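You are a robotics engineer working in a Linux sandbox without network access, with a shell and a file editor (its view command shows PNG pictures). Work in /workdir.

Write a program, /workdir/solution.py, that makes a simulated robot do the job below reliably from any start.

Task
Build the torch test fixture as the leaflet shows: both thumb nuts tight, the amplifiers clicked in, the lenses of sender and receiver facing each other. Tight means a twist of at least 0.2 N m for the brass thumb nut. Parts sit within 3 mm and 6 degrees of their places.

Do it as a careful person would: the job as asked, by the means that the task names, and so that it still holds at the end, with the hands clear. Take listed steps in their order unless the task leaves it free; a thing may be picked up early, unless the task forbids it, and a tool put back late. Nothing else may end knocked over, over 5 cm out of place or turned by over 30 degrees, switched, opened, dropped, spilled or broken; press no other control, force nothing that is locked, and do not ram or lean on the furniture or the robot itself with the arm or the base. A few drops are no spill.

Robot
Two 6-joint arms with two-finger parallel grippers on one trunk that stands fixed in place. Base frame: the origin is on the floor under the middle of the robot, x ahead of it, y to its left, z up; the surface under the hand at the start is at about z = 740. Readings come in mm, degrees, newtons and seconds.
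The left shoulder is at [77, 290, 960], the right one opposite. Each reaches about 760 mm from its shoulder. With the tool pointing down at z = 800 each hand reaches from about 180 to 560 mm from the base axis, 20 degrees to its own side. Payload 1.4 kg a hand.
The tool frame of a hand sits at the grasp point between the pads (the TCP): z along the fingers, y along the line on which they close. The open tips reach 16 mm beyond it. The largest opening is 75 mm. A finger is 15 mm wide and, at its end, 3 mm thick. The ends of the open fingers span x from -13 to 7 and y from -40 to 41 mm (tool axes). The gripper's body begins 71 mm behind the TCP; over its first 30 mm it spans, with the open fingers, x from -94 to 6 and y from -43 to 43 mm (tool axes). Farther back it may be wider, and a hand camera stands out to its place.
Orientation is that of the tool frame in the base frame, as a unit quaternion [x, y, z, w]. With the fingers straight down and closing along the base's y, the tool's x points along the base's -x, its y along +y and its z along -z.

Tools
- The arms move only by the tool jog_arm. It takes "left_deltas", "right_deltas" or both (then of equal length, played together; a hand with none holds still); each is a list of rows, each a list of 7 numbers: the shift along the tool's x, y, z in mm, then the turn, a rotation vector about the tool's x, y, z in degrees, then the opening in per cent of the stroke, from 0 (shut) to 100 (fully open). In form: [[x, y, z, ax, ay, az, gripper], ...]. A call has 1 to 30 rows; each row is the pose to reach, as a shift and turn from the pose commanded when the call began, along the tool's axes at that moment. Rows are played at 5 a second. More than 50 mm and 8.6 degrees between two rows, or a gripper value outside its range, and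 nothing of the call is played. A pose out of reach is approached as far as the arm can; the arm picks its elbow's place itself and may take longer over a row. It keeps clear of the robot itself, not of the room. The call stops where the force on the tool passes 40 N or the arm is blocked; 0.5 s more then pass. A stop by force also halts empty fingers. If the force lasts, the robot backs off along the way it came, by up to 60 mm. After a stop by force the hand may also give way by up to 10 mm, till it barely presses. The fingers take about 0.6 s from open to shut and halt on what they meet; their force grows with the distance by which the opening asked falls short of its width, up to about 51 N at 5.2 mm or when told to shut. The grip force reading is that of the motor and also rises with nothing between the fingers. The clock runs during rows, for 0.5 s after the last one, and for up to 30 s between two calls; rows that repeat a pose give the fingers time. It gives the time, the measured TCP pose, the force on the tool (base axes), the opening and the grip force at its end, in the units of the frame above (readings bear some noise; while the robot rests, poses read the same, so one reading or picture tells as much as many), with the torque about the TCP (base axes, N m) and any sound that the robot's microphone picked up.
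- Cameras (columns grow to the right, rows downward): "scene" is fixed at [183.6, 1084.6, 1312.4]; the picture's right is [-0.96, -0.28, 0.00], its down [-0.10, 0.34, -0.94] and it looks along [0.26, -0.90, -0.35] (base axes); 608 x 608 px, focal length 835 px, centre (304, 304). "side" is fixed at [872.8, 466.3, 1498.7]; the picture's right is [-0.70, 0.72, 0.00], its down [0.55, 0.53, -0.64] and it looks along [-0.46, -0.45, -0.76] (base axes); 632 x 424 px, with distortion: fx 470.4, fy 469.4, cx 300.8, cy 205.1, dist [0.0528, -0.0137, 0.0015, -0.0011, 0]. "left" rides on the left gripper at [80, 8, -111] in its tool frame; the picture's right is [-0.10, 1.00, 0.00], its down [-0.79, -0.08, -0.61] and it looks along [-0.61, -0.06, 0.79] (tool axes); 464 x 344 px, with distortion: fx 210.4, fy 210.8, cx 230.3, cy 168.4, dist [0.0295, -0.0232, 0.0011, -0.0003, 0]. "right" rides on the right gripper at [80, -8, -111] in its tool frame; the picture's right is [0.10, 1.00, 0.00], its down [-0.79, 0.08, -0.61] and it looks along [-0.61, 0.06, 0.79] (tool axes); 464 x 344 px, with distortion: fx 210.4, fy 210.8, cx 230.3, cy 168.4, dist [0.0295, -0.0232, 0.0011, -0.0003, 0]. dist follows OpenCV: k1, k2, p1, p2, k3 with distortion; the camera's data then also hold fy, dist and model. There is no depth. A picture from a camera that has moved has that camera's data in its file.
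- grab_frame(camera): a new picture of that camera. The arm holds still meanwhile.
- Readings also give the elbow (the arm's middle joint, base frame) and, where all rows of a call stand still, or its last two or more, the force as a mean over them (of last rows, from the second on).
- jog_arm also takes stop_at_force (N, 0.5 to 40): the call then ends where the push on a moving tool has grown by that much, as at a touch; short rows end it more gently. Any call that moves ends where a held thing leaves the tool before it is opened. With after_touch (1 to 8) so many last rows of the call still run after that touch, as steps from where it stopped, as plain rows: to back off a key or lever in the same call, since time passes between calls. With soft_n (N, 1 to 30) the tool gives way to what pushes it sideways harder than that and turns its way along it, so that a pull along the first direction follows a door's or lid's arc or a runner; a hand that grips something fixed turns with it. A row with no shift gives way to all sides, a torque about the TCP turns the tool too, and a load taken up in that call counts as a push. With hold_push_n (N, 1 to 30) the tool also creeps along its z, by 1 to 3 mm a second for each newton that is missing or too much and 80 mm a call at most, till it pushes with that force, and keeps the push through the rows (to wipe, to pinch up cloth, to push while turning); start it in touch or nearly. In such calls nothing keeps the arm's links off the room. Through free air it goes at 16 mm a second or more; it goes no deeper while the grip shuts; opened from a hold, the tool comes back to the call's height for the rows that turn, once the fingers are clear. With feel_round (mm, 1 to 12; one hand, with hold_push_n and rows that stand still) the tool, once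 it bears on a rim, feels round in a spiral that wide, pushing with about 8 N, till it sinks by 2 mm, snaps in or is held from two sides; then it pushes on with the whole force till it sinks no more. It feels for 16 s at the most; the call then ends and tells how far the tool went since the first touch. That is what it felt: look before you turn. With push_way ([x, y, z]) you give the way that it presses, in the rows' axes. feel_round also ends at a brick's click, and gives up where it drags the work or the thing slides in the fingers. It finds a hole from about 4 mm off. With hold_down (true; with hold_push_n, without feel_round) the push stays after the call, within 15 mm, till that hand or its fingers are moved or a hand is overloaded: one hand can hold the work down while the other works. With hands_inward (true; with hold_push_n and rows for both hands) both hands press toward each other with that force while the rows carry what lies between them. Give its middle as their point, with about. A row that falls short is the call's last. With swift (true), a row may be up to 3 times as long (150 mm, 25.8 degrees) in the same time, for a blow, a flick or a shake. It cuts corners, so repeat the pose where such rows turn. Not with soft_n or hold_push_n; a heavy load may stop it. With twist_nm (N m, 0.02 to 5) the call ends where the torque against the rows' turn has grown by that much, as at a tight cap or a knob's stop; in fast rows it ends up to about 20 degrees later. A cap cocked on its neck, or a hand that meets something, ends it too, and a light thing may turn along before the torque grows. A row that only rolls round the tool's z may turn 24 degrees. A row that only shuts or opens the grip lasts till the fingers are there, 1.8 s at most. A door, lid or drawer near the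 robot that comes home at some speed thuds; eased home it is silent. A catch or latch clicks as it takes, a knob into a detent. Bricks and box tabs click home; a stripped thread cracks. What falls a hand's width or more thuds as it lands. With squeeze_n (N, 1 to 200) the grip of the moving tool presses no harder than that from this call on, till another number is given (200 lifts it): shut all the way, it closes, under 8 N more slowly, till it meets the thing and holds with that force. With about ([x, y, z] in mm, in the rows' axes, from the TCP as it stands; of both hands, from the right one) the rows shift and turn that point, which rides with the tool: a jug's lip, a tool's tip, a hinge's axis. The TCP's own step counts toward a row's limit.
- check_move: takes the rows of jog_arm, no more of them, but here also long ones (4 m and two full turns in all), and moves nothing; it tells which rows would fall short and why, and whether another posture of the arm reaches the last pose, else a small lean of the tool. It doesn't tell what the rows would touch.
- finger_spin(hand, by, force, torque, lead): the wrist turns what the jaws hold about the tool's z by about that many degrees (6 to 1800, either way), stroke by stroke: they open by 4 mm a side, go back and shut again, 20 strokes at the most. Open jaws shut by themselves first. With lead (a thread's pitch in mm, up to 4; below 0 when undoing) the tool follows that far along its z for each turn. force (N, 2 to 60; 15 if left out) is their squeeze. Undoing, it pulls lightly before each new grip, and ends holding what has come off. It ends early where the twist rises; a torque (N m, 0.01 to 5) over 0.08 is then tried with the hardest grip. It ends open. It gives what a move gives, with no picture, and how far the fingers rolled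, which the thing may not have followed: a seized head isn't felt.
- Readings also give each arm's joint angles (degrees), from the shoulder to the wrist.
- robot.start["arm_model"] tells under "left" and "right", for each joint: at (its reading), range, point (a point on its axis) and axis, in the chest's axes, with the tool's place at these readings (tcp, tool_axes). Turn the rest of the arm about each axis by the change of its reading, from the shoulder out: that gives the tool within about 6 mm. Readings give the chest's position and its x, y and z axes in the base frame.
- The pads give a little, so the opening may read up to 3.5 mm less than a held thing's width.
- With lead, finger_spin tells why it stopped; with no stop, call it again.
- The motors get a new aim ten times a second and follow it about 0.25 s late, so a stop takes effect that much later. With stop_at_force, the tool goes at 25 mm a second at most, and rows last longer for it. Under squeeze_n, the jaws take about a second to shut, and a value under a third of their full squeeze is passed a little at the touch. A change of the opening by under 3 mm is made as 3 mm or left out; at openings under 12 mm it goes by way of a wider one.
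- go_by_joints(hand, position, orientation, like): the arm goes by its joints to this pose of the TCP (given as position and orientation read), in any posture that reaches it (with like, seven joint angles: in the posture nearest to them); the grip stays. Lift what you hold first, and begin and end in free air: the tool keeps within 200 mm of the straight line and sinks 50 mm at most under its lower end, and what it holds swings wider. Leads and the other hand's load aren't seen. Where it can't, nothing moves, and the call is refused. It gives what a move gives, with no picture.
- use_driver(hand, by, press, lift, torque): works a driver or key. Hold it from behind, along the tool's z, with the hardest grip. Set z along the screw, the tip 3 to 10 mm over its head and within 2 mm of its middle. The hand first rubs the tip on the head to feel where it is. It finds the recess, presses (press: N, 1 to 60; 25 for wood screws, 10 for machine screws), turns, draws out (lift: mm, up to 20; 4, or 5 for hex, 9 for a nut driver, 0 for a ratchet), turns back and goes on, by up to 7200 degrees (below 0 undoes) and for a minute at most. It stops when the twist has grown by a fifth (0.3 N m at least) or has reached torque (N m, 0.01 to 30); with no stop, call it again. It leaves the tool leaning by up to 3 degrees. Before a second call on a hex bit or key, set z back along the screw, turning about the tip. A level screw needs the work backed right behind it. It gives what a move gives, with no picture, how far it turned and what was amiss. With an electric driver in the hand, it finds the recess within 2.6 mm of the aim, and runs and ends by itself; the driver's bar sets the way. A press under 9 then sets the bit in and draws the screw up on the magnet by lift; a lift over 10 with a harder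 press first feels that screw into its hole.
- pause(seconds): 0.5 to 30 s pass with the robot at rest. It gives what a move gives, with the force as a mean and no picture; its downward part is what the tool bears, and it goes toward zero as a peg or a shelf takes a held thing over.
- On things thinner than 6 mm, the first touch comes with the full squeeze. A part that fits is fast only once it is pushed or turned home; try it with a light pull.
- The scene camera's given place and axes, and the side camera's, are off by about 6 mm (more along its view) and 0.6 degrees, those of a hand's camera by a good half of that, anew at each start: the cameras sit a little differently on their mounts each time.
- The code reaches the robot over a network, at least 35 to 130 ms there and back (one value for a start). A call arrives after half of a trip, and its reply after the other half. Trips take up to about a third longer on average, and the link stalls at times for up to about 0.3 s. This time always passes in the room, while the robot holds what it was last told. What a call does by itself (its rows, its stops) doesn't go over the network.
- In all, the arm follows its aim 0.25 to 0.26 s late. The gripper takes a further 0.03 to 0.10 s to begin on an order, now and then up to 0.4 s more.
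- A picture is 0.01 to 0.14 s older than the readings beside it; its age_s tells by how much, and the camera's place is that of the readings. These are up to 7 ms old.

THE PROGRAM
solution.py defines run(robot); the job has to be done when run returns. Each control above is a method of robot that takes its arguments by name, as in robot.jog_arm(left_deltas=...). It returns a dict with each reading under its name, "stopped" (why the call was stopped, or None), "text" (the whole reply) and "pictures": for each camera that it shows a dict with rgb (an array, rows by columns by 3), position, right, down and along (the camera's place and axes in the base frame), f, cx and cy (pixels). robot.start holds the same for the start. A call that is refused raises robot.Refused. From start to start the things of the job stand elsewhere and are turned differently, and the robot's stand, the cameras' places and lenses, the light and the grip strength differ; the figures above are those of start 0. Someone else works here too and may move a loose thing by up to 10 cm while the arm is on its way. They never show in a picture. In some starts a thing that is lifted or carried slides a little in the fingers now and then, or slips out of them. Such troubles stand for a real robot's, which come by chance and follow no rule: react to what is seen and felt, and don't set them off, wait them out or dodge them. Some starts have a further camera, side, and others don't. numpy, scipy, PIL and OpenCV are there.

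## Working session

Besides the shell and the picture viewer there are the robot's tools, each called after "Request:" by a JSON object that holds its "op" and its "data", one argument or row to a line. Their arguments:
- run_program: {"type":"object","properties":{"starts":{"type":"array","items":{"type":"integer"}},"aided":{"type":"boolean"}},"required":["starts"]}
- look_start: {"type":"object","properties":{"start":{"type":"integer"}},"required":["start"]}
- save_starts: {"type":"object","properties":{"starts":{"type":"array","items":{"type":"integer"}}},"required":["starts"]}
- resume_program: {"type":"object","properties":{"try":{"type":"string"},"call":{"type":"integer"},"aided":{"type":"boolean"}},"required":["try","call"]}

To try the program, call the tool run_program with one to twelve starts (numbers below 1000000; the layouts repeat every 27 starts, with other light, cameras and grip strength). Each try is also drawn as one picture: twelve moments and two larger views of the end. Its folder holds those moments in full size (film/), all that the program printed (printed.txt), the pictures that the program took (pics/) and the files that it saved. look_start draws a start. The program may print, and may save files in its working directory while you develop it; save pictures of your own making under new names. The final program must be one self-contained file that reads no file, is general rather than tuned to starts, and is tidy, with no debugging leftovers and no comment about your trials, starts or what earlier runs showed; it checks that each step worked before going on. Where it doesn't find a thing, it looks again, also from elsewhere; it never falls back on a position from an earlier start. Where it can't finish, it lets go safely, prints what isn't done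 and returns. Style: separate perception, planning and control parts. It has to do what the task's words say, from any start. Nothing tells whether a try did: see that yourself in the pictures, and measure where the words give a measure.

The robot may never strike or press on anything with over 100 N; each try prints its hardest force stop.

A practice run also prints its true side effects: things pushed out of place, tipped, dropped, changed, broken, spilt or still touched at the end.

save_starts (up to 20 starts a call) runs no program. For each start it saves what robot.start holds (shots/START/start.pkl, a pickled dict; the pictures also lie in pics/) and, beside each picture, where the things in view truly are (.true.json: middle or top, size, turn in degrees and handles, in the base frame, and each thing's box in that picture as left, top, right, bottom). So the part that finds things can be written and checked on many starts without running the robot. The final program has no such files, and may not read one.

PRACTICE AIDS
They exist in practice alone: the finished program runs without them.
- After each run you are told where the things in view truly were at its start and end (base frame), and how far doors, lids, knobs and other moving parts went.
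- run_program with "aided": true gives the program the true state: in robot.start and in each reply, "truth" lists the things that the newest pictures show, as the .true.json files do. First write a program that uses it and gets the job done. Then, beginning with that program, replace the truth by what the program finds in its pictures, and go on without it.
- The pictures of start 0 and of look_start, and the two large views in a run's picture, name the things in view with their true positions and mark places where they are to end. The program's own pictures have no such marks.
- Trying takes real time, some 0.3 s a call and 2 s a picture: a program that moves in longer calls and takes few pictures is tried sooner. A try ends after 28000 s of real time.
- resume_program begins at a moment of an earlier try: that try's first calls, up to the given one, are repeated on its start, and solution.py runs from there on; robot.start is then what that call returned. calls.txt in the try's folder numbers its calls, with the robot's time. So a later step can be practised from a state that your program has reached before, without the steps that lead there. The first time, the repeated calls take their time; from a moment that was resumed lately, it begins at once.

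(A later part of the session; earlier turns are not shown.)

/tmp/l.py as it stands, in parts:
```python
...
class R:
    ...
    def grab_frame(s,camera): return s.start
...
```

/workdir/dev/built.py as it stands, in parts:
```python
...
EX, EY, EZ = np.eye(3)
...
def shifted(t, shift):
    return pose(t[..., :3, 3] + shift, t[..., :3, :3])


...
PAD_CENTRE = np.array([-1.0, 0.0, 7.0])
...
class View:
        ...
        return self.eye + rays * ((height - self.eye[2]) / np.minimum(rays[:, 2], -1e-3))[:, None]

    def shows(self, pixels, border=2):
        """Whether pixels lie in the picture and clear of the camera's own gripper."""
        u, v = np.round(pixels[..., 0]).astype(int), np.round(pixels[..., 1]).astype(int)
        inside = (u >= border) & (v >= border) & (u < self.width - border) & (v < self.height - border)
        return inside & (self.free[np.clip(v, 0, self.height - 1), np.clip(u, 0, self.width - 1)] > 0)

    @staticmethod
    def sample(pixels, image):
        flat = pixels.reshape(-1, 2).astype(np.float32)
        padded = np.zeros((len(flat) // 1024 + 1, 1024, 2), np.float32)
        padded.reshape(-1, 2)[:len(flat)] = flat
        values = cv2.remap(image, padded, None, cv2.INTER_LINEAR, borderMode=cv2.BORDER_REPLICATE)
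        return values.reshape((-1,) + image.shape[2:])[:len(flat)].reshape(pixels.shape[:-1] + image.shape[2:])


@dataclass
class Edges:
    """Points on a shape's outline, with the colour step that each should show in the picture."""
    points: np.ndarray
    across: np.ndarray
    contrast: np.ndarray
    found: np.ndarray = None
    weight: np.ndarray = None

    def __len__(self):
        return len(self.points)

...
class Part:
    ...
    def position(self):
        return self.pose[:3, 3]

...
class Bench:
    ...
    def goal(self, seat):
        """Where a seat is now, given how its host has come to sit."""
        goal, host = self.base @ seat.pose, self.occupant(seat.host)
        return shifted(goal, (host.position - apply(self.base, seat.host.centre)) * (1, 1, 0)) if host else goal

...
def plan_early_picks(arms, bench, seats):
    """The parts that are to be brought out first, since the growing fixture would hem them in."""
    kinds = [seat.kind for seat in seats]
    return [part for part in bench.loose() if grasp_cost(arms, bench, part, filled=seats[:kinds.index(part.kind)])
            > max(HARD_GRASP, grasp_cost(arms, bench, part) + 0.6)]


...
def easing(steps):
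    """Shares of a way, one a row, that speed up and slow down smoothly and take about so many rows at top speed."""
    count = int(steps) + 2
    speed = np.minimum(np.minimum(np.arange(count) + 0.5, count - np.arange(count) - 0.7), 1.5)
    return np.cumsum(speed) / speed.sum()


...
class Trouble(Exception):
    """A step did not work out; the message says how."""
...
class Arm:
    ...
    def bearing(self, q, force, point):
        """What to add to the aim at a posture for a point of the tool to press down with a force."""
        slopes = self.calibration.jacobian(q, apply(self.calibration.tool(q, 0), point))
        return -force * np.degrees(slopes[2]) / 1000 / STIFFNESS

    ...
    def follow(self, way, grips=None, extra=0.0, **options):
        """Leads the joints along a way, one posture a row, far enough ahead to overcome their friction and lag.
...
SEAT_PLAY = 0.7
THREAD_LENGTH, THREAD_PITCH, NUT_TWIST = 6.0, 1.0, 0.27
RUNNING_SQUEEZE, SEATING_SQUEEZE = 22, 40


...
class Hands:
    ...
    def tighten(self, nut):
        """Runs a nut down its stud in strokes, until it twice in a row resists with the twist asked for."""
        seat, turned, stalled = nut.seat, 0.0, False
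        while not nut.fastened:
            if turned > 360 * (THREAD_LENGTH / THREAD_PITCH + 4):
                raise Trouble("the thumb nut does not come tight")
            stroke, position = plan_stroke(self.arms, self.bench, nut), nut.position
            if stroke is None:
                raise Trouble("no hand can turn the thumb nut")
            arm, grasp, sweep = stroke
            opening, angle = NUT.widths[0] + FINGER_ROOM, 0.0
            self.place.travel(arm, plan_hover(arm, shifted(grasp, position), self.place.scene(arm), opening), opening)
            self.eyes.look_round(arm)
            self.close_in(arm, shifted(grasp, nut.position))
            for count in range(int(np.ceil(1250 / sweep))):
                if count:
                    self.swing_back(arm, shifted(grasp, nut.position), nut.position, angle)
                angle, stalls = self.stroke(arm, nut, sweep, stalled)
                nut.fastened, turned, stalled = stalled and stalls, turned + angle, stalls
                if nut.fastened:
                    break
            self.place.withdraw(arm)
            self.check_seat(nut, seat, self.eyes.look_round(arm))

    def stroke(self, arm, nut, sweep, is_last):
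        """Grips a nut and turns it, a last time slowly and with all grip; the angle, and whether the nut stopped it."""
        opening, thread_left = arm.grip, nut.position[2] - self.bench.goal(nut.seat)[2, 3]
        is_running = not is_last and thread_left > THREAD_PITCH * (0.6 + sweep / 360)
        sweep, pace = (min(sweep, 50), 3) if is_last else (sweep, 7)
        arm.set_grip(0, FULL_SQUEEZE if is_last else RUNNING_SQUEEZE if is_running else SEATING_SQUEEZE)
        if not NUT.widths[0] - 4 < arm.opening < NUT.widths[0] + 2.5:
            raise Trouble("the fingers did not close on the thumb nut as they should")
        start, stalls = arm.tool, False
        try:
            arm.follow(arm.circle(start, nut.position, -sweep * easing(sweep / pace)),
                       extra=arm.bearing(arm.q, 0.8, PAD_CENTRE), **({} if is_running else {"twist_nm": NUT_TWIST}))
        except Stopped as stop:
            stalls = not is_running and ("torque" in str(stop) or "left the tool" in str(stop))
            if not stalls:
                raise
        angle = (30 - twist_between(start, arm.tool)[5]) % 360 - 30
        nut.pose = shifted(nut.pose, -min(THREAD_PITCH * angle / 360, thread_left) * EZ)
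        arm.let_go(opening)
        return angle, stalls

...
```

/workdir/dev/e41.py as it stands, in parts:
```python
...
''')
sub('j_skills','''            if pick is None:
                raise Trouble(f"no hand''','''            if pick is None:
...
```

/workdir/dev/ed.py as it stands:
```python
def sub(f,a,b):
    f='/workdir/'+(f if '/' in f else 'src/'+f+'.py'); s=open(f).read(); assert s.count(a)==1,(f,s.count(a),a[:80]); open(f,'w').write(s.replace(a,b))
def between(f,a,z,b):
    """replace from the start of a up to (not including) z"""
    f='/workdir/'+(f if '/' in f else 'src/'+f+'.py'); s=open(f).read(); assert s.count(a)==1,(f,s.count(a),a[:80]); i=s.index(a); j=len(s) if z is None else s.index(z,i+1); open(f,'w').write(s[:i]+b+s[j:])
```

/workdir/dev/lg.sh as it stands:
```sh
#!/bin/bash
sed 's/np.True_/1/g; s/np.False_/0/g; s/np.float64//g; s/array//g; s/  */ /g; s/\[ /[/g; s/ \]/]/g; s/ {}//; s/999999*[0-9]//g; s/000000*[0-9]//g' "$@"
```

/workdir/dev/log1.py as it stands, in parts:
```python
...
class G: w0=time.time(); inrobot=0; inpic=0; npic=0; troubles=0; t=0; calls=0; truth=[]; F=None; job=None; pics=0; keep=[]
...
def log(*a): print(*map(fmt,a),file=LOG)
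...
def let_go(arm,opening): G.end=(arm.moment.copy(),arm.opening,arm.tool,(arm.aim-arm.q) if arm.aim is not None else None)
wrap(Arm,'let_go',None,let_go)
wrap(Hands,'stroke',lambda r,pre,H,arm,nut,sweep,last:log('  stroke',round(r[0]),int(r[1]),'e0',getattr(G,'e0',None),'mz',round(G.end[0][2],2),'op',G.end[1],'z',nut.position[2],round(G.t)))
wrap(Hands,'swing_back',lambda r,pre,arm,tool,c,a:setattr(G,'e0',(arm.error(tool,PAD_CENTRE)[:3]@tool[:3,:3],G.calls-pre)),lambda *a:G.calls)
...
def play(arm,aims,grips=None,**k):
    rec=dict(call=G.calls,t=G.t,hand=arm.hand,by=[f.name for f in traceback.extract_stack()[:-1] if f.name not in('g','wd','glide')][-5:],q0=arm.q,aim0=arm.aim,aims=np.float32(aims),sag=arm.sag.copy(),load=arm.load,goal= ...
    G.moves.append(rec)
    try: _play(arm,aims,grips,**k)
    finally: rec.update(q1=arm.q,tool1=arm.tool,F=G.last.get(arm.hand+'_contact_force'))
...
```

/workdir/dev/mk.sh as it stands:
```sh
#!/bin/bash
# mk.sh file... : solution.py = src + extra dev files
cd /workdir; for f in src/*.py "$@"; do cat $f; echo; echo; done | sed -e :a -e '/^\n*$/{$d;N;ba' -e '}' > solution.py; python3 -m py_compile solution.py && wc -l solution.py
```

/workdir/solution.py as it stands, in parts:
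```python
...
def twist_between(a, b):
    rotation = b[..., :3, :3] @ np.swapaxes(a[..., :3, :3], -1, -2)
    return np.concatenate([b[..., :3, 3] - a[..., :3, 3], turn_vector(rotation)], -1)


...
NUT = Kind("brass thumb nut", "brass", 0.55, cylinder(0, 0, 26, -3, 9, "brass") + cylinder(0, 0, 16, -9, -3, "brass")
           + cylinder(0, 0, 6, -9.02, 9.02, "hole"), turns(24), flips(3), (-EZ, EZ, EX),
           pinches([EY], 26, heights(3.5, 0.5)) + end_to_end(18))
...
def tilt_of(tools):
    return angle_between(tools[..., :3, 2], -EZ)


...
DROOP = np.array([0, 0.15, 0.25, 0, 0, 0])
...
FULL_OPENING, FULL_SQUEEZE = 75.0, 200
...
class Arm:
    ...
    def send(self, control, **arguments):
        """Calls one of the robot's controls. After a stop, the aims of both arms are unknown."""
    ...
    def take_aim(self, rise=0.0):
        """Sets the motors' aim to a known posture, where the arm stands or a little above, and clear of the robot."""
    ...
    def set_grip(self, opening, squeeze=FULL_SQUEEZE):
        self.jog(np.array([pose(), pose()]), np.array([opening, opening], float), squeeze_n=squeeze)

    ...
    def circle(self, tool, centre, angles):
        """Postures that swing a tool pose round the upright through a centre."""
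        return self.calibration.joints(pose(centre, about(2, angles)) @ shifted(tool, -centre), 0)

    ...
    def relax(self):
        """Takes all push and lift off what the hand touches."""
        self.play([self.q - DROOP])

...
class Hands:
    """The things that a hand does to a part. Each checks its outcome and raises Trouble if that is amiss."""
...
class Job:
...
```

```bash
cd /workdir; cat > dev/cfgn.py <<'E'
MAXTROUBLE,MAXT,SEATS,SKIP_AFTER,CASES=14,4200,[0,1,2,3,4,5,6],8,False
Job.inspect=lambda J:None
def nut_yaw(arm,nut):
    for cam in (arm.hand,'scene'):
        G.truth=[]; G.spy.grab_frame(camera=cam)
        T=[t for t in G.truth if t['name']==NUT.name and np.linalg.norm(np.array(t['centre'])-G.F-nut.position)<10]
        if T: return T[0]['yaw']
_stroke=Hands.stroke
def stroke(H,arm,nut,sweep,last):
    y0=nut_yaw(arm,nut) if last else None
    opening=arm.grip
    r=_stroke(H,arm,nut,sweep,last)
    if r[1] or last: log('   YAW before',y0,'after',nut_yaw(arm,nut),'hand turned',r[0],'stall',r[1])
    if last and r[1]:
        try:
            arm.take_aim(); arm.relax()
            def ramp(grip):
                start=arm.tool; out=[]
                for a in (0,1,2,3,4,5,6,8,10):
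                    q=arm.circle(start,nut.position,np.array([-float(a)]))[0]
                    arm.play([q-DROOP]*2); arm.send('pause',seconds=0.5)
                    out.append(f'{a}:{-arm.moment[2]:.2f}/{-twist_between(start,arm.tool)[5]:.1f}/{nut_yaw(arm,nut) if grip else ""}')
                    if abs(arm.moment[2])>0.9: break
                return ' '.join(out)
            arm.set_grip(0,FULL_SQUEEZE); log('   PROBE op',arm.opening,'tilt',round(tilt_of(arm.tool)),ramp(True))
            arm.let_go(opening); log('   then',nut_yaw(arm,nut)); log('   FREE',ramp(False))
        except Stopped as e:
            log('   probe stopped',str(e)[:60]); arm.let_go(opening)
    return r
Hands.stroke=stroke
E
dev/mk.sh dev/log1.py dev/cfgn.py; python -m py_compile solution.py
```

```text
2937 solution.py
```

Request:
{"op": "run_program", "data": {
  "starts": [247,259,256,268],
  "aided": true
}}

```text
start 247: the program ran to its end; ended at 181 s after 81 calls; force stops 0; side effects: none; picture: runs/034_start247/film.png
truly, at the start (base frame, mm): buffer middle [241.0, 82.0, 747.0], turned 86.0 degrees; buffer middle [365.0, 360.0, 758.0], turned -117.0 degrees; buffer middle [563.0, 298.0, 747.0], turned 92.0 degrees; buffer middle [520.0, 422.0, 747.0], turned -18.0 degrees; nest plate middle [310.0, 110.0, 764.0], turned -90.0 degrees; barrel holder middle [458.0, 399.0, 784.0], turned 114.0 degrees; head nest middle [346.0, 260.0, 762.0], turned -76.0 degrees; setting gauge middle [304.0, -171.0, 794.0], turned -77.0 degrees; acrylic post middle [389.0, -161.0, 781.0], turned 11.0 degrees; beam sender middle [451.0, -155.0, 761.0], turned -85.0 degrees; acrylic post middle [289.0, -102.0, 781.0], turned 161.0 degrees; beam receiver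 middle [559.0, -114.0, 753.0], turned 140.0 degrees; brass thumb nut middle [554.0, 181.0, 749.0], turned -164.0 degrees; brass thumb nut middle [304.0, 327.0, 757.0], turned 122.0 degrees; fibre amplifier middle [247.0, -45.0, 752.0], turned 132.0 degrees; fibre amplifier middle [374.0, 58.0, 755.0], turned 110.0 degrees
truly, at the end (base frame, mm): buffer middle [241.0, 82.0, 747.0], turned 86.0 degrees; buffer middle [365.0, 360.0, 758.0], turned -117.0 degrees; buffer middle [563.0, 298.0, 747.0], turned 92.0 degrees; buffer middle [520.0, 422.0, 747.0], turned -18.0 degrees; nest plate middle [310.0, 110.0, 764.0], turned -90.0 degrees; barrel holder middle [458.0, 399.0, 784.0], turned 114.0 degrees; head nest middle [346.0, 260.0, 762.0], turned -76.0 degrees; setting gauge middle [304.0, -171.0, 794.0], turned -77.0 degrees; acrylic post middle [389.0, -161.0, 781.0], turned 11.0 degrees; beam sender middle [451.0, -155.0, 761.0], turned -85.0 degrees; acrylic post middle [289.0, -102.0, 781.0], turned 161.0 degrees; beam receiver middle [559.0, -114.0, 753.0], turned 140.0 degrees; brass thumb nut middle [554.0, 181.0, 749.0], turned -164.0 degrees; brass thumb nut middle [304.0, 327.0, 757.0], turned 122.0 degrees; fibre amplifier middle [247.0, -45.0, 752.0], turned 132.0 degrees; fibre amplifier middle [374.0, 58.0, 755.0], turned 110.0 degrees
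Stopping: <<run_path>.Kind object at 0x7f6b50c148a0> is not in list
BUG
Not done: buffer, buffer, buffer, buffer, nest plate, brass thumb nut, brass thumb nut

start 259: the program ran to its end; ended at 154 s after 68 calls; force stops 0; side effects: none; picture: runs/034_start259/film.png
truly, at the start (base frame, mm): buffer middle [472.0, 124.0, 758.0], turned 149.0 degrees; buffer middle [472.0, 2.0, 758.0], turned 9.0 degrees; buffer middle [350.0, 44.0, 750.0], turned -80.0 degrees; buffer middle [518.0, 276.0, 750.0], turned 115.0 degrees; nest plate middle [410.0, -40.0, 764.0], turned -90.0 degrees; barrel holder middle [632.0, 147.0, 784.0], turned 11.0 degrees; head nest middle [410.0, 103.0, 762.0], turned -90.0 degrees; setting gauge middle [521.0, -318.0, 794.0], turned 19.0 degrees; acrylic post middle [415.0, -215.0, 781.0], turned 58.0 degrees; beam sender middle [465.0, -315.0, 761.0], turned 164.0 degrees; acrylic post middle [435.0, -169.0, 781.0], turned 57.0 degrees; beam receiver middle [473.0, -142.0, 761.0], turned -178.0 degrees; brass thumb nut middle [543.0, 175.0, 757.0], turned 20.0 degrees; brass thumb nut middle [471.0, 62.0, 757.0], turned -71.0 degrees; fibre amplifier middle [351.0, -91.0, 752.0], turned -102.0 degrees; fibre amplifier middle [396.0, -266.0, 755.0], turned -4.0 degrees
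truly, at the end (base frame, mm): buffer middle [472.0, 124.0, 758.0], turned 149.0 degrees; buffer middle [472.0, 2.0, 758.0], turned 9.0 degrees; buffer middle [350.0, 44.0, 750.0], turned -80.0 degrees; buffer middle [518.0, 276.0, 750.0], turned 115.0 degrees; nest plate middle [410.0, -40.0, 764.0], turned -90.0 degrees; barrel holder middle [632.0, 147.0, 784.0], turned 11.0 degrees; head nest middle [410.0, 103.0, 762.0], turned -90.0 degrees; setting gauge middle [521.0, -318.0, 794.0], turned 19.0 degrees; acrylic post middle [415.0, -215.0, 781.0], turned 58.0 degrees; beam sender middle [465.0, -315.0, 761.0], turned 164.0 degrees; acrylic post middle [435.0, -169.0, 781.0], turned 57.0 degrees; beam receiver middle [473.0, -142.0, 761.0], turned -178.0 degrees; brass thumb nut middle [543.0, 175.0, 757.0], turned 20.0 degrees; brass thumb nut middle [471.0, 62.0, 757.0], turned -71.0 degrees; fibre amplifier middle [351.0, -91.0, 752.0], turned -102.0 degrees; fibre amplifier middle [396.0, -266.0, 755.0], turned -4.0 degrees
Stopping: <<run_path>.Kind object at 0x7fd002f308a0> is not in list
BUG
Not done: buffer, buffer, buffer, buffer, nest plate, brass thumb nut, brass thumb nut

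start 256: the program ran to its end; ended at 184 s after 81 calls; force stops 0; side effects: none; picture: runs/034_start256/film.png
truly, at the start (base frame, mm): buffer middle [426.0, 261.0, 750.0], turned 93.0 degrees; buffer middle [648.0, 47.0, 750.0], turned 152.0 degrees; buffer middle [440.0, 143.0, 758.0], turned -130.0 degrees; buffer middle [392.0, 262.0, 747.0], turned -5.0 degrees; nest plate middle [410.0, -40.0, 764.0], turned -90.0 degrees; barrel holder middle [639.0, 240.0, 784.0], turned 31.0 degrees; head nest middle [402.0, 90.0, 762.0], turned 100.0 degrees; setting gauge middle [405.0, -243.0, 794.0], turned -169.0 degrees; acrylic post middle [612.0, -368.0, 749.0], turned 88.0 degrees; beam sender middle [590.0, -208.0, 761.0], turned -89.0 degrees; acrylic post middle [463.0, -208.0, 781.0], turned -44.0 degrees; beam receiver middle [369.0, -170.0, 761.0], turned 35.0 degrees; brass thumb nut middle [476.0, 223.0, 757.0], turned 18.0 degrees; brass thumb nut middle [470.0, 34.0, 757.0], turned -114.0 degrees; fibre amplifier middle [453.0, -327.0, 755.0], turned 38.0 degrees; fibre amplifier middle [344.0, -273.0, 752.0], turned -45.0 degrees
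truly, at the end (base frame, mm): buffer middle [426.0, 261.0, 750.0], turned 93.0 degrees; buffer middle [648.0, 47.0, 750.0], turned 152.0 degrees; buffer middle [440.0, 143.0, 758.0], turned -130.0 degrees; buffer middle [392.0, 262.0, 747.0], turned -5.0 degrees; nest plate middle [410.0, -40.0, 764.0], turned -90.0 degrees; barrel holder middle [639.0, 240.0, 784.0], turned 31.0 degrees; head nest middle [402.0, 90.0, 762.0], turned 100.0 degrees; setting gauge middle [405.0, -243.0, 794.0], turned -170.0 degrees; acrylic post middle [612.0, -368.0, 749.0], turned 88.0 degrees; beam sender middle [590.0, -208.0, 761.0], turned -89.0 degrees; acrylic post middle [463.0, -208.0, 781.0], turned -44.0 degrees; beam receiver middle [369.0, -170.0, 761.0], turned 35.0 degrees; brass thumb nut middle [476.0, 223.0, 757.0], turned 18.0 degrees; brass thumb nut middle [470.0, 34.0, 757.0], turned -114.0 degrees; fibre amplifier middle [453.0, -327.0, 755.0], turned 38.0 degrees; fibre amplifier middle [344.0, -273.0, 752.0], turned -45.0 degrees
Stopping: <<run_path>.Kind object at 0x7f9a880008a0> is not in list
BUG
Not done: buffer, buffer, buffer, buffer, nest plate, brass thumb nut, brass thumb nut

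start 268: the program ran to its end; ended at 218 s after 99 calls; force stops 0; side effects: none; picture: runs/034_start268/film.png
truly, at the start (base frame, mm): buffer middle [250.0, 188.0, 750.0], turned 174.0 degrees; buffer middle [370.0, 34.0, 758.0], turned 64.0 degrees; buffer middle [243.0, 131.0, 747.0], turned 95.0 degrees; buffer middle [349.0, 180.0, 758.0], turned -91.0 degrees; nest plate middle [310.0, -40.0, 764.0], turned -90.0 degrees; barrel holder middle [479.0, 133.0, 784.0], turned 174.0 degrees; head nest middle [310.0, 103.0, 762.0], turned -90.0 degrees; setting gauge middle [421.0, -255.0, 794.0], turned -26.0 degrees; acrylic post middle [533.0, -291.0, 781.0], turned 28.0 degrees; beam sender middle [269.0, -307.0, 761.0], turned 31.0 degrees; acrylic post middle [480.0, -199.0, 781.0], turned 6.0 degrees; beam receiver middle [275.0, -180.0, 761.0], turned -4.0 degrees; brass thumb nut middle [300.0, 163.0, 757.0], turned 178.0 degrees; brass thumb nut middle [471.0, 238.0, 757.0], turned -12.0 degrees; fibre amplifier middle [248.0, 12.0, 752.0], turned 50.0 degrees; fibre amplifier middle [372.0, 114.0, 755.0], turned -57.0 degrees
truly, at the end (base frame, mm): buffer middle [250.0, 188.0, 750.0], turned 174.0 degrees; buffer middle [370.0, 34.0, 758.0], turned 64.0 degrees; buffer middle [243.0, 131.0, 747.0], turned 95.0 degrees; buffer middle [349.0, 180.0, 758.0], turned -91.0 degrees; nest plate middle [310.0, -40.0, 764.0], turned -90.0 degrees; barrel holder middle [479.0, 133.0, 784.0], turned 174.0 degrees; head nest middle [310.0, 103.0, 762.0], turned -90.0 degrees; setting gauge middle [421.0, -255.0, 794.0], turned -26.0 degrees; acrylic post middle [533.0, -291.0, 781.0], turned 28.0 degrees; beam sender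 middle [269.0, -307.0, 761.0], turned 31.0 degrees; acrylic post middle [480.0, -199.0, 781.0], turned 6.0 degrees; beam receiver middle [275.0, -180.0, 761.0], turned -4.0 degrees; brass thumb nut middle [300.0, 163.0, 757.0], turned 178.0 degrees; brass thumb nut middle [471.0, 238.0, 757.0], turned -12.0 degrees; fibre amplifier middle [248.0, 12.0, 752.0], turned 50.0 degrees; fibre amplifier middle [372.0, 114.0, 755.0], turned -57.0 degrees
Stopping: <<run_path>.Kind object at 0x7f80cac0c8a0> is not in list
BUG
Not done: buffer, buffer, buffer, buffer, nest plate, brass thumb nut, brass thumb nut
```

```bash
cd /workdir; for r in runs/034_start*; do echo $r; dev/lg.sh $r/log.txt | grep -E "YAW|PROBE|FREE|then|probe" | cut -c1-220; done
```

```text
runs/034_start247
runs/034_start256
runs/034_start259
runs/034_start268
```

```bash
cd /workdir; echo 'def plan_early_picks(*a): return []' >> dev/cfgn.py; dev/mk.sh dev/log1.py dev/cfgn.py; python -m py_compile solution.py
```

```text
2938 solution.py
```

Request:
{"op": "run_program", "data": {
  "starts": [247,259,256,258],
  "aided": true
}}

```text
start 247: the program ran to its end; ended at 1310 s after 664 calls; force stops 0; side effects: none; picture: runs/035_start247/film.png
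truly, at the start (base frame, mm): buffer middle [241.0, 82.0, 747.0], turned 86.0 degrees; buffer middle [365.0, 360.0, 758.0], turned -117.0 degrees; buffer middle [563.0, 298.0, 747.0], turned 92.0 degrees; buffer middle [520.0, 422.0, 747.0], turned -18.0 degrees; nest plate middle [310.0, 110.0, 764.0], turned -90.0 degrees; barrel holder middle [458.0, 399.0, 784.0], turned 114.0 degrees; head nest middle [346.0, 260.0, 762.0], turned -76.0 degrees; setting gauge middle [304.0, -171.0, 794.0], turned -77.0 degrees; acrylic post middle [389.0, -161.0, 781.0], turned 11.0 degrees; beam sender middle [451.0, -155.0, 761.0], turned -85.0 degrees; acrylic post middle [289.0, -102.0, 781.0], turned 161.0 degrees; beam receiver middle [559.0, -114.0, 753.0], turned 140.0 degrees; brass thumb nut middle [554.0, 181.0, 749.0], turned -164.0 degrees; brass thumb nut middle [304.0, 327.0, 757.0], turned 122.0 degrees; fibre amplifier middle [247.0, -45.0, 752.0], turned 132.0 degrees; fibre amplifier middle [374.0, 58.0, 755.0], turned 110.0 degrees
truly, at the end (base frame, mm): buffer middle [493.0, 75.0, 772.0], turned -158.0 degrees; buffer middle [459.0, 76.0, 772.0], turned -106.0 degrees; buffer middle [493.0, 226.0, 772.0], turned -113.0 degrees; buffer middle [459.0, 226.0, 772.0], turned -8.0 degrees; nest plate middle [476.0, 150.0, 786.0], turned -90.0 degrees; barrel holder middle [458.0, 399.0, 784.0], turned 114.0 degrees; head nest middle [346.0, 260.0, 762.0], turned -76.0 degrees; setting gauge middle [304.0, -171.0, 794.0], turned -77.0 degrees; acrylic post middle [389.0, -161.0, 781.0], turned 11.0 degrees; beam sender middle [451.0, -154.0, 761.0], turned -85.0 degrees; acrylic post middle [289.0, -102.0, 781.0], turned 161.0 degrees; beam receiver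 middle [559.0, -114.0, 753.0], turned 140.0 degrees; brass thumb nut middle [493.0, 76.0, 799.0], turned 138.0 degrees; brass thumb nut middle [459.0, 226.0, 799.0], turned 47.0 degrees; fibre amplifier middle [245.0, -45.0, 752.0], turned 132.0 degrees; fibre amplifier middle [374.0, 58.0, 755.0], turned 110.0 degrees
The fixture is built.

start 259: the program ran to its end; ended at 1424 s after 741 calls; force stops 0; side effects: none; picture: runs/035_start259/film.png
truly, at the start (base frame, mm): buffer middle [472.0, 124.0, 758.0], turned 149.0 degrees; buffer middle [472.0, 2.0, 758.0], turned 9.0 degrees; buffer middle [350.0, 44.0, 750.0], turned -80.0 degrees; buffer middle [518.0, 276.0, 750.0], turned 115.0 degrees; nest plate middle [410.0, -40.0, 764.0], turned -90.0 degrees; barrel holder middle [632.0, 147.0, 784.0], turned 11.0 degrees; head nest middle [410.0, 103.0, 762.0], turned -90.0 degrees; setting gauge middle [521.0, -318.0, 794.0], turned 19.0 degrees; acrylic post middle [415.0, -215.0, 781.0], turned 58.0 degrees; beam sender middle [465.0, -315.0, 761.0], turned 164.0 degrees; acrylic post middle [435.0, -169.0, 781.0], turned 57.0 degrees; beam receiver middle [473.0, -142.0, 761.0], turned -178.0 degrees; brass thumb nut middle [543.0, 175.0, 757.0], turned 20.0 degrees; brass thumb nut middle [471.0, 62.0, 757.0], turned -71.0 degrees; fibre amplifier middle [351.0, -91.0, 752.0], turned -102.0 degrees; fibre amplifier middle [396.0, -266.0, 755.0], turned -4.0 degrees
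truly, at the end (base frame, mm): buffer middle [594.0, 75.0, 772.0], turned 158.0 degrees; buffer middle [559.0, -76.0, 772.0], turned 28.0 degrees; buffer middle [559.0, 75.0, 772.0], turned -101.0 degrees; nest plate middle [576.0, 0.0, 786.0], turned -90.0 degrees; barrel holder middle [632.0, 147.0, 784.0], turned 11.0 degrees; head nest middle [410.0, 103.0, 762.0], turned -90.0 degrees; setting gauge middle [521.0, -318.0, 794.0], turned 19.0 degrees; acrylic post middle [415.0, -215.0, 781.0], turned 58.0 degrees; beam sender middle [465.0, -316.0, 761.0], turned 164.0 degrees; acrylic post middle [435.0, -169.0, 781.0], turned 57.0 degrees; beam receiver middle [473.0, -143.0, 761.0], turned -178.0 degrees; brass thumb nut middle [560.0, 75.0, 799.0], turned -27.0 degrees; brass thumb nut middle [593.0, -75.0, 799.0], turned -127.0 degrees; fibre amplifier middle [346.0, -91.0, 751.0], turned -95.0 degrees; fibre amplifier middle [396.0, -266.0, 755.0], turned -4.0 degrees
Trying again: the buffer is not where it was
The fixture is built.

start 256: the program ran to its end; ended at 1390 s after 719 calls; force stops 0; side effects: none; picture: runs/035_start256/film.png
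truly, at the start (base frame, mm): buffer middle [426.0, 261.0, 750.0], turned 93.0 degrees; buffer middle [648.0, 47.0, 750.0], turned 152.0 degrees; buffer middle [440.0, 143.0, 758.0], turned -130.0 degrees; buffer middle [392.0, 262.0, 747.0], turned -5.0 degrees; nest plate middle [410.0, -40.0, 764.0], turned -90.0 degrees; barrel holder middle [639.0, 240.0, 784.0], turned 31.0 degrees; head nest middle [402.0, 90.0, 762.0], turned 100.0 degrees; setting gauge middle [405.0, -243.0, 794.0], turned -169.0 degrees; acrylic post middle [612.0, -368.0, 749.0], turned 88.0 degrees; beam sender middle [590.0, -208.0, 761.0], turned -89.0 degrees; acrylic post middle [463.0, -208.0, 781.0], turned -44.0 degrees; beam receiver middle [369.0, -170.0, 761.0], turned 35.0 degrees; brass thumb nut middle [476.0, 223.0, 757.0], turned 18.0 degrees; brass thumb nut middle [470.0, 34.0, 757.0], turned -114.0 degrees; fibre amplifier middle [453.0, -327.0, 755.0], turned 38.0 degrees; fibre amplifier middle [344.0, -273.0, 752.0], turned -45.0 degrees
truly, at the end (base frame, mm): buffer middle [593.0, 75.0, 772.0], turned 2.0 degrees; buffer middle [560.0, 75.0, 772.0], turned 137.0 degrees; buffer middle [559.0, -75.0, 772.0], turned -156.0 degrees; nest plate middle [576.0, -1.0, 786.0], turned -90.0 degrees; barrel holder middle [640.0, 240.0, 784.0], turned 31.0 degrees; head nest middle [403.0, 90.0, 762.0], turned 100.0 degrees; setting gauge middle [406.0, -243.0, 794.0], turned -170.0 degrees; acrylic post middle [612.0, -368.0, 749.0], turned 88.0 degrees; beam sender middle [591.0, -208.0, 761.0], turned -89.0 degrees; acrylic post middle [463.0, -208.0, 781.0], turned -44.0 degrees; beam receiver middle [370.0, -170.0, 761.0], turned 35.0 degrees; brass thumb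 nut middle [560.0, 75.0, 799.0], turned -24.0 degrees; brass thumb nut middle [594.0, -75.0, 799.0], turned -158.0 degrees; fibre amplifier middle [453.0, -327.0, 755.0], turned 38.0 degrees; fibre amplifier middle [342.0, -273.0, 751.0], turned -45.0 degrees; teal work t-shirt middle [483.0, 457.0, 770.0], its own corners (two of the hem, then the upper outer ends) [[423.0, 456.0, 741.0], [500.0, 520.0, 746.0], [555.0, 555.0, 741.0], [382.0, 495.0, 741.0]], the middle of its top edge [572.0, 553.0, 745.0], 19% lying open
The fixture is built.

start 258: the program ran to its end; ended at 1224 s after 643 calls; force stops 0; side effects: none; picture: runs/035_start258/film.png
truly, at the start (base frame, mm): buffer middle [406.0, 278.0, 758.0], turned -87.0 degrees; buffer middle [550.0, 231.0, 758.0], turned -173.0 degrees; buffer middle [419.0, 181.0, 758.0], turned -18.0 degrees; buffer middle [299.0, 171.0, 750.0], turned -37.0 degrees; nest plate middle [360.0, 10.0, 764.0], turned -90.0 degrees; barrel holder middle [663.0, 223.0, 761.0], turned 95.0 degrees; head nest middle [365.0, 198.0, 762.0], turned 83.0 degrees; setting gauge middle [376.0, -348.0, 756.0], turned 3.0 degrees; acrylic post middle [422.0, -181.0, 781.0], turned 173.0 degrees; beam sender middle [516.0, -300.0, 752.0], turned -102.0 degrees; acrylic post middle [296.0, -227.0, 773.0], turned -34.0 degrees; beam receiver middle [449.0, -254.0, 761.0], turned 127.0 degrees; brass thumb nut middle [487.0, 224.0, 757.0], turned -25.0 degrees; brass thumb nut middle [448.0, 273.0, 757.0], turned 141.0 degrees; fibre amplifier middle [336.0, -198.0, 755.0], turned -76.0 degrees; fibre amplifier middle [387.0, -103.0, 755.0], turned -163.0 degrees
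truly, at the end (base frame, mm): buffer middle [509.0, 125.0, 772.0], turned -91.0 degrees; buffer middle [543.0, -25.0, 772.0], turned 177.0 degrees; buffer middle [543.0, 125.0, 772.0], turned -13.0 degrees; buffer middle [509.0, -25.0, 772.0], turned -74.0 degrees; nest plate middle [526.0, 50.0, 786.0], turned -90.0 degrees; barrel holder middle [663.0, 223.0, 761.0], turned 95.0 degrees; head nest middle [365.0, 198.0, 762.0], turned 83.0 degrees; setting gauge middle [376.0, -348.0, 756.0], turned 3.0 degrees; acrylic post middle [422.0, -181.0, 781.0], turned 173.0 degrees; beam sender middle [516.0, -300.0, 752.0], turned -102.0 degrees; acrylic post middle [296.0, -227.0, 773.0], turned -34.0 degrees; beam receiver middle [449.0, -254.0, 761.0], turned 127.0 degrees; brass thumb nut middle [543.0, -25.0, 799.0], turned -79.0 degrees; brass thumb nut middle [509.0, 125.0, 799.0], turned 76.0 degrees; fibre amplifier middle [336.0, -198.0, 755.0], turned -76.0 degrees; fibre amplifier middle [387.0, -103.0, 755.0], turned -163.0 degrees
The fixture is built.
```

```bash
cd /workdir; for r in runs/035_start*; do echo $r; dev/lg.sh $r/log.txt | grep -E "YAW|PROBE|FREE|then|probe" | cut -c1-220; done
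```

```text
runs/035_start247
 YAW before None after 56 hand turned 50.81 stall True
 YAW before 56 after 52 hand turned 3.69 stall True
 PROBE op 24.8 tilt 0 0:-0.11/-0.1/52.0 1:-0.20/0.0/52.0 2:-0.29/0.4/52.0 3:-0.32/0.9/52.0 4:-0.35/1.4/51.0 5:-0.38/2.2/50.0 6:-0.37/2.9/50.0 8:-0.47/4.7/48.0 10:-0.48/6.4/47.0
 then 47
 FREE 0:0.03/0.0/ 1:-0.07/0.4/ 2:-0.06/1.3/ 3:-0.08/2.3/ 4:-0.02/3.3/ 5:-0.04/4.2/ 6:-0.06/5.2/ 8:-0.11/7.2/ 10:-0.04/9.5/
 YAW before None after 148 hand turned 33.02 stall True
 YAW before 148 after 144 hand turned 7.87 stall True
 PROBE op 24.3 tilt 10 0:-0.00/-0.0/144.0 1:-0.11/0.1/144.0 2:-0.26/0.3/144.0 3:-0.32/0.8/143.0 4:-0.38/1.4/143.0 5:-0.44/2.4/142.0 6:-0.42/3.2/141.0 8:-0.51/4.7/140.0 10:-0.55/6.7/139.0
 then 138
 FREE 0:-0.01/0.0/ 1:-0.08/0.4/ 2:-0.06/1.3/ 3:-0.09/2.2/ 4:-0.02/3.5/ 5:-0.06/4.4/ 6:-0.08/5.2/ 8:-0.06/7.1/ 10:-0.05/9.1/
runs/035_start256
 YAW before None after -19 hand turned 48.31 stall True
 YAW before -19 after -22 hand turned 2.35 stall True
 PROBE op 24.9 tilt 35 0:0.03/-0.0/-22.0 1:-0.14/0.2/-22.0 2:-0.21/0.3/-22.0 3:-0.23/1.1/-22.0 4:-0.29/2.1/-23.0 5:-0.37/2.6/-23.0 6:-0.31/3.7/-24.0 8:-0.36/5.5/-24.0 10:-0.33/7.5/-25.0
 then -25
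 FREE 0:-0.01/0.0/ 1:-0.08/0.4/ 2:-0.08/1.2/ 3:-0.06/2.3/ 4:-0.08/3.1/ 5:-0.09/4.2/ 6:-0.11/5.1/ 8:-0.08/7.0/ 10:-0.14/9.1/
 YAW before None after -146 hand turned 94.18 stall True
 YAW before -146 after -150 hand turned 3.78 stall True
 PROBE op 24.5 tilt 39 0:-0.02/-0.0/-150.0 1:-0.16/0.0/-150.0 2:-0.22/0.5/-151.0 3:-0.30/0.7/-151.0 4:-0.29/1.7/-152.0 5:-0.30/2.6/-153.0 6:-0.36/4.0/-154.0 8:-0.39/5.1/-155.0 10:-0.38/7.6/-158.0
 then -158
 FREE 0:0.02/0.0/ 1:-0.09/0.4/ 2:-0.11/1.1/ 3:-0.10/2.4/ 4:-0.11/3.3/ 5:-0.10/4.4/ 6:-0.10/5.4/ 8:-0.10/7.3/ 10:-0.11/9.2/
runs/035_start258
 YAW before None after 78 hand turned 42.71 stall True
 YAW before 78 after 78 hand turned 4.54 stall True
 PROBE op 24.7 tilt 10 0:-0.01/-0.0/78.0 1:-0.13/0.1/78.0 2:-0.23/0.4/78.0 3:-0.27/0.9/77.0 4:-0.25/2.1/77.0 5:-0.28/3.1/76.0 6:-0.24/4.2/76.0 8:-0.21/6.2/76.0 10:-0.32/7.8/76.0
 then 76
 FREE 0:0.01/0.0/ 1:-0.08/0.0/ 2:-0.08/1.3/ 3:-0.10/2.3/ 4:-0.06/3.3/ 5:-0.09/4.3/ 6:-0.07/5.0/ 8:-0.05/7.1/ 10:-0.09/9.3/
 YAW before None after -70 hand turned 118.37 stall True
 YAW before -70 after -73 hand turned 2.14 stall True
 PROBE op 24.3 tilt 30 0:-0.08/-0.0/-73.0 1:-0.17/0.2/-73.0 2:-0.16/0.4/-73.0 3:-0.30/1.0/-74.0 4:-0.34/1.7/-74.0 5:-0.32/2.8/-75.0 6:-0.39/3.4/-76.0 8:-0.50/5.1/-77.0 10:-0.51/7.2/-79.0
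 then -79
 FREE 0:-0.06/0.0/ 1:-0.08/0.4/ 2:-0.08/1.2/ 3:-0.06/2.3/ 4:-0.08/3.1/ 5:-0.12/4.5/ 6:-0.06/5.5/ 8:-0.09/7.5/ 10:-0.11/9.7/
runs/035_start259
 YAW before None after -16 hand turned 136.99 stall True
 YAW before -16 after -23 hand turned 21.32 stall True
 PROBE op 24.4 tilt 35 0:-0.01/-0.0/-23.0 1:-0.17/0.1/-23.0 2:-0.24/0.4/-23.0 3:-0.28/0.7/-23.0 4:-0.31/1.8/-24.0 5:-0.30/2.6/-24.0 6:-0.33/3.2/-25.0 8:-0.44/5.1/-26.0 10:-0.49/7.2/-28.0
 then -28
 FREE 0:-0.02/0.0/ 1:-0.05/0.4/ 2:-0.12/1.5/ 3:-0.06/2.4/ 4:-0.07/3.3/ 5:-0.12/4.1/ 6:-0.06/5.5/ 8:-0.12/7.4/ 10:-0.11/9.2/
 YAW before None after -118 hand turned 94.72 stall True
 YAW before -118 after -122 hand turned 4.38 stall True
 PROBE op 24.1 tilt 40 0:-0.08/-0.0/-122.0 1:-0.15/0.2/-122.0 2:-0.25/0.5/-123.0 3:-0.31/1.0/-123.0 4:-0.33/1.8/-123.0 5:-0.37/2.6/-124.0 6:-0.37/3.6/-125.0 8:-0.43/5.6/-126.0 10:-0.47/7.5/-127.0
 then -127
 FREE 0:-0.01/0.0/ 1:-0.08/0.2/ 2:-0.09/1.3/ 3:-0.09/2.2/ 4:-0.10/3.4/ 5:-0.12/4.3/ 6:-0.09/5.2/ 8:-0.09/7.4/ 10:-0.12/9.4/
```

```bash
cd /workdir; grep -h heard runs/035_*/log.txt | sort | cut -c1-60 | awk '{$NF="";print}' | uniq -c; cd dev; cat > e44.py <<'E'
from ed import *
sub('j_skills','''THREAD_LENGTH, THREAD_PITCH, NUT_TWIST = 6.0, 1.0, 0.27
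RUNNING_SQUEEZE, SEATING_SQUEEZE = 22, 40
''','''THREAD_LENGTH, THREAD_PITCH = 6.0, 1.0
Stroke = collections.namedtuple("Stroke", "squeeze sweep pace twist")  # N, degrees at most, degrees a row, N m
RUNNING, SEATING = Stroke(22, 360, 7, None), Stroke(40, 360, 7, 0.27)
PROVING, FINAL = Stroke(FULL_SQUEEZE, 50, 3, 0.27), Stroke(FULL_SQUEEZE, 20, 2, 0.45)
TIGHTENING = (SEATING, PROVING, FINAL)
''')
sub('j_skills','''until it twice in a row resists with the twist asked for."""
        seat, turned, stalled = nut.seat, 0.0, False
''','''until it has twice in a row resisted, and then pulls it up firmly.

        The twist that ends a stroke includes the wrist's own friction, so it is well above that asked for."""
        seat, turned, stalls = nut.seat, 0.0, 0
''')
between('j_skills','''                angle, stalls = self.stroke(''','''                if nut.fastened:''','''                thread_left = nut.position[2] - self.bench.goal(seat)[2, 3]
                manner = TIGHTENING[stalls] if stalls or thread_left < THREAD_PITCH * (0.6 + sweep / 360) else RUNNING
                angle, resists = self.stroke(arm, nut, sweep, manner)
                nut.pose = shifted(nut.pose, -min(THREAD_PITCH * angle / 360, thread_left) * EZ)
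                nut.fastened, turned, stalls = manner is FINAL, turned + angle, (stalls + 1) * resists
''')
between('j_skills','''    def stroke(self, arm, nut, sweep, is_last):''','''    @staticmethod
    def swing_back''','''    @staticmethod
    def stroke(arm, nut, sweep, manner):
        """Grips a nut and turns it once; returns the angle, and whether the nut stopped the hand."""
        opening, sweep = arm.grip, min(sweep, manner.sweep)
        arm.set_grip(0, manner.squeeze)
        if not NUT.widths[0] - 4 < arm.opening < NUT.widths[0] + 2.5:
            raise Trouble("the fingers did not close on the thumb nut as they should")
        start, resists = arm.tool, False
        try:
            arm.follow(arm.circle(start, nut.position, -sweep * easing(sweep / manner.pace)),
                       extra=arm.bearing(arm.q, 0.8, PAD_CENTRE), **{"twist_nm": manner.twist} if manner.twist else {})
        except Stopped as stop:
            resists = manner is not RUNNING and ("torque" in str(stop) or "left the tool" in str(stop))
            if not resists:
                raise
        angle = (30 - twist_between(start, arm.tool)[5]) % 360 - 30
        arm.let_go(opening)
        return angle, resists

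''')
sub('dev/log1.py','''lambda r,pre,H,arm,nut,sweep,last:log('  stroke',round(r[0]),int(r[1]),''','''lambda r,pre,arm,nut,sweep,last:log('  stroke',round(r[0]),int(r[1]),last.twist,''')
sub('dev/cfgn.py','14,4200,[0,1,2,3,4,5,6],8,False\nJob.inspect=lambda J:None\n','14,4200,None,8,True\n')
sub('dev/cfgn.py','''def stroke(H,arm,nut,sweep,last):
    y0=nut_yaw(arm,nut) if last else None''','''def stroke(arm,nut,sweep,manner):
    last=manner is FINAL
    y0=nut_yaw(arm,nut) if last else None''')
sub('dev/cfgn.py','''_stroke(H,arm,nut,sweep,last)
    if r[1] or last:''','''_stroke(arm,nut,sweep,manner)
    if last:''')
sub('dev/cfgn.py','if last and r[1]:','if last:')
sub('dev/cfgn.py','for a in (0,1,2,3,4,5,6,8,10):','for a in (0,2,3,4,5,6,8) if grip else (3,5):')
sub('dev/cfgn.py','Hands.stroke=stroke','Hands.stroke=staticmethod(stroke)')
sub('dev/cfgn.py','def plan_early_picks(*a): return []\n','')
sub('dev/cfgn.py','>0.9: break','>0.62: break')
E
python e44.py; sed -n '/def tighten/,$p' ../src/j_skills.py; cd ..; dev/mk.sh dev/log1.py dev/cfgn.py; python -m py_compile solution.py; awk 'length>120' src/*.py; python -m pyflakes dev/built.py 2>&1 | head
```

```text
    def tighten(self, nut):
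        """Runs a nut down its stud in strokes, until it has twice in a row resisted, and then pulls it up firmly.

        The twist that ends a stroke includes the wrist's own friction, so it is well above that asked for."""
        seat, turned, stalls = nut.seat, 0.0, 0
        while not nut.fastened:
            if turned > 360 * (THREAD_LENGTH / THREAD_PITCH + 4):
                raise Trouble("the thumb nut does not come tight")
            stroke, position = plan_stroke(self.arms, self.bench, nut), nut.position
            if stroke is None:
                raise Trouble("no hand can turn the thumb nut")
            arm, grasp, sweep = stroke
            opening, angle = NUT.widths[0] + FINGER_ROOM, 0.0
            self.place.travel(arm, plan_hover(arm, shifted(grasp, position), self.place.scene(arm), opening), opening)
            self.eyes.look_round(arm)
            self.close_in(arm, shifted(grasp, nut.position))
            for count in range(int(np.ceil(1250 / sweep))):
                if count:
                    self.swing_back(arm, shifted(grasp, nut.position), nut.position, angle)
                thread_left = nut.position[2] - self.bench.goal(seat)[2, 3]
                manner = TIGHTENING[stalls] if stalls or thread_left < THREAD_PITCH * (0.6 + sweep / 360) else RUNNING
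                angle, resists = self.stroke(arm, nut, sweep, manner)
                nut.pose = shifted(nut.pose, -min(THREAD_PITCH * angle / 360, thread_left) * EZ)
                nut.fastened, turned, stalls = manner is FINAL, turned + angle, (stalls + 1) * resists
                if nut.fastened:
                    break
            self.place.withdraw(arm)
            self.check_seat(nut, seat, self.eyes.look_round(arm))

    @staticmethod
    def stroke(arm, nut, sweep, manner):
        """Grips a nut and turns it once; returns the angle, and whether the nut stopped the hand."""
        opening, sweep = arm.grip, min(sweep, manner.sweep)
        arm.set_grip(0, manner.squeeze)
        if not NUT.widths[0] - 4 < arm.opening < NUT.widths[0] + 2.5:
            raise Trouble("the fingers did not close on the thumb nut as they should")
        start, resists = arm.tool, False
        try:
            arm.follow(arm.circle(start, nut.position, -sweep * easing(sweep / manner.pace)),
                       extra=arm.bearing(arm.q, 0.8, PAD_CENTRE), **{"twist_nm": manner.twist} if manner.twist else {})
        except Stopped as stop:
            resists = manner is not RUNNING and ("torque" in str(stop) or "left the tool" in str(stop))
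            if not resists:
                raise
        angle = (30 - twist_between(start, arm.tool)[5]) % 360 - 30
        arm.let_go(opening)
        return angle, resists

    @staticmethod
    def swing_back(arm, tool, centre, angle):
        """Takes the open fingers back round a nut, by an angle, to the tool pose at which a stroke begins."""
        arm.follow(arm.circle(tool, centre, angle * (easing(abs(angle) / 7.5) - 1)))
        for _ in range(2):
            if np.any(np.abs(arm.error(tool, PAD_CENTRE)[:3] @ tool[:3, :3]) > (2.5, 3.0, 2.5)):
                arm.reach(tool, PAD_CENTRE)
2943 solution.py
python3.13: No module named pyflakes
```

```bash
cd /workdir; cp -r src bak/src_2040
```

```text
(no output)
```

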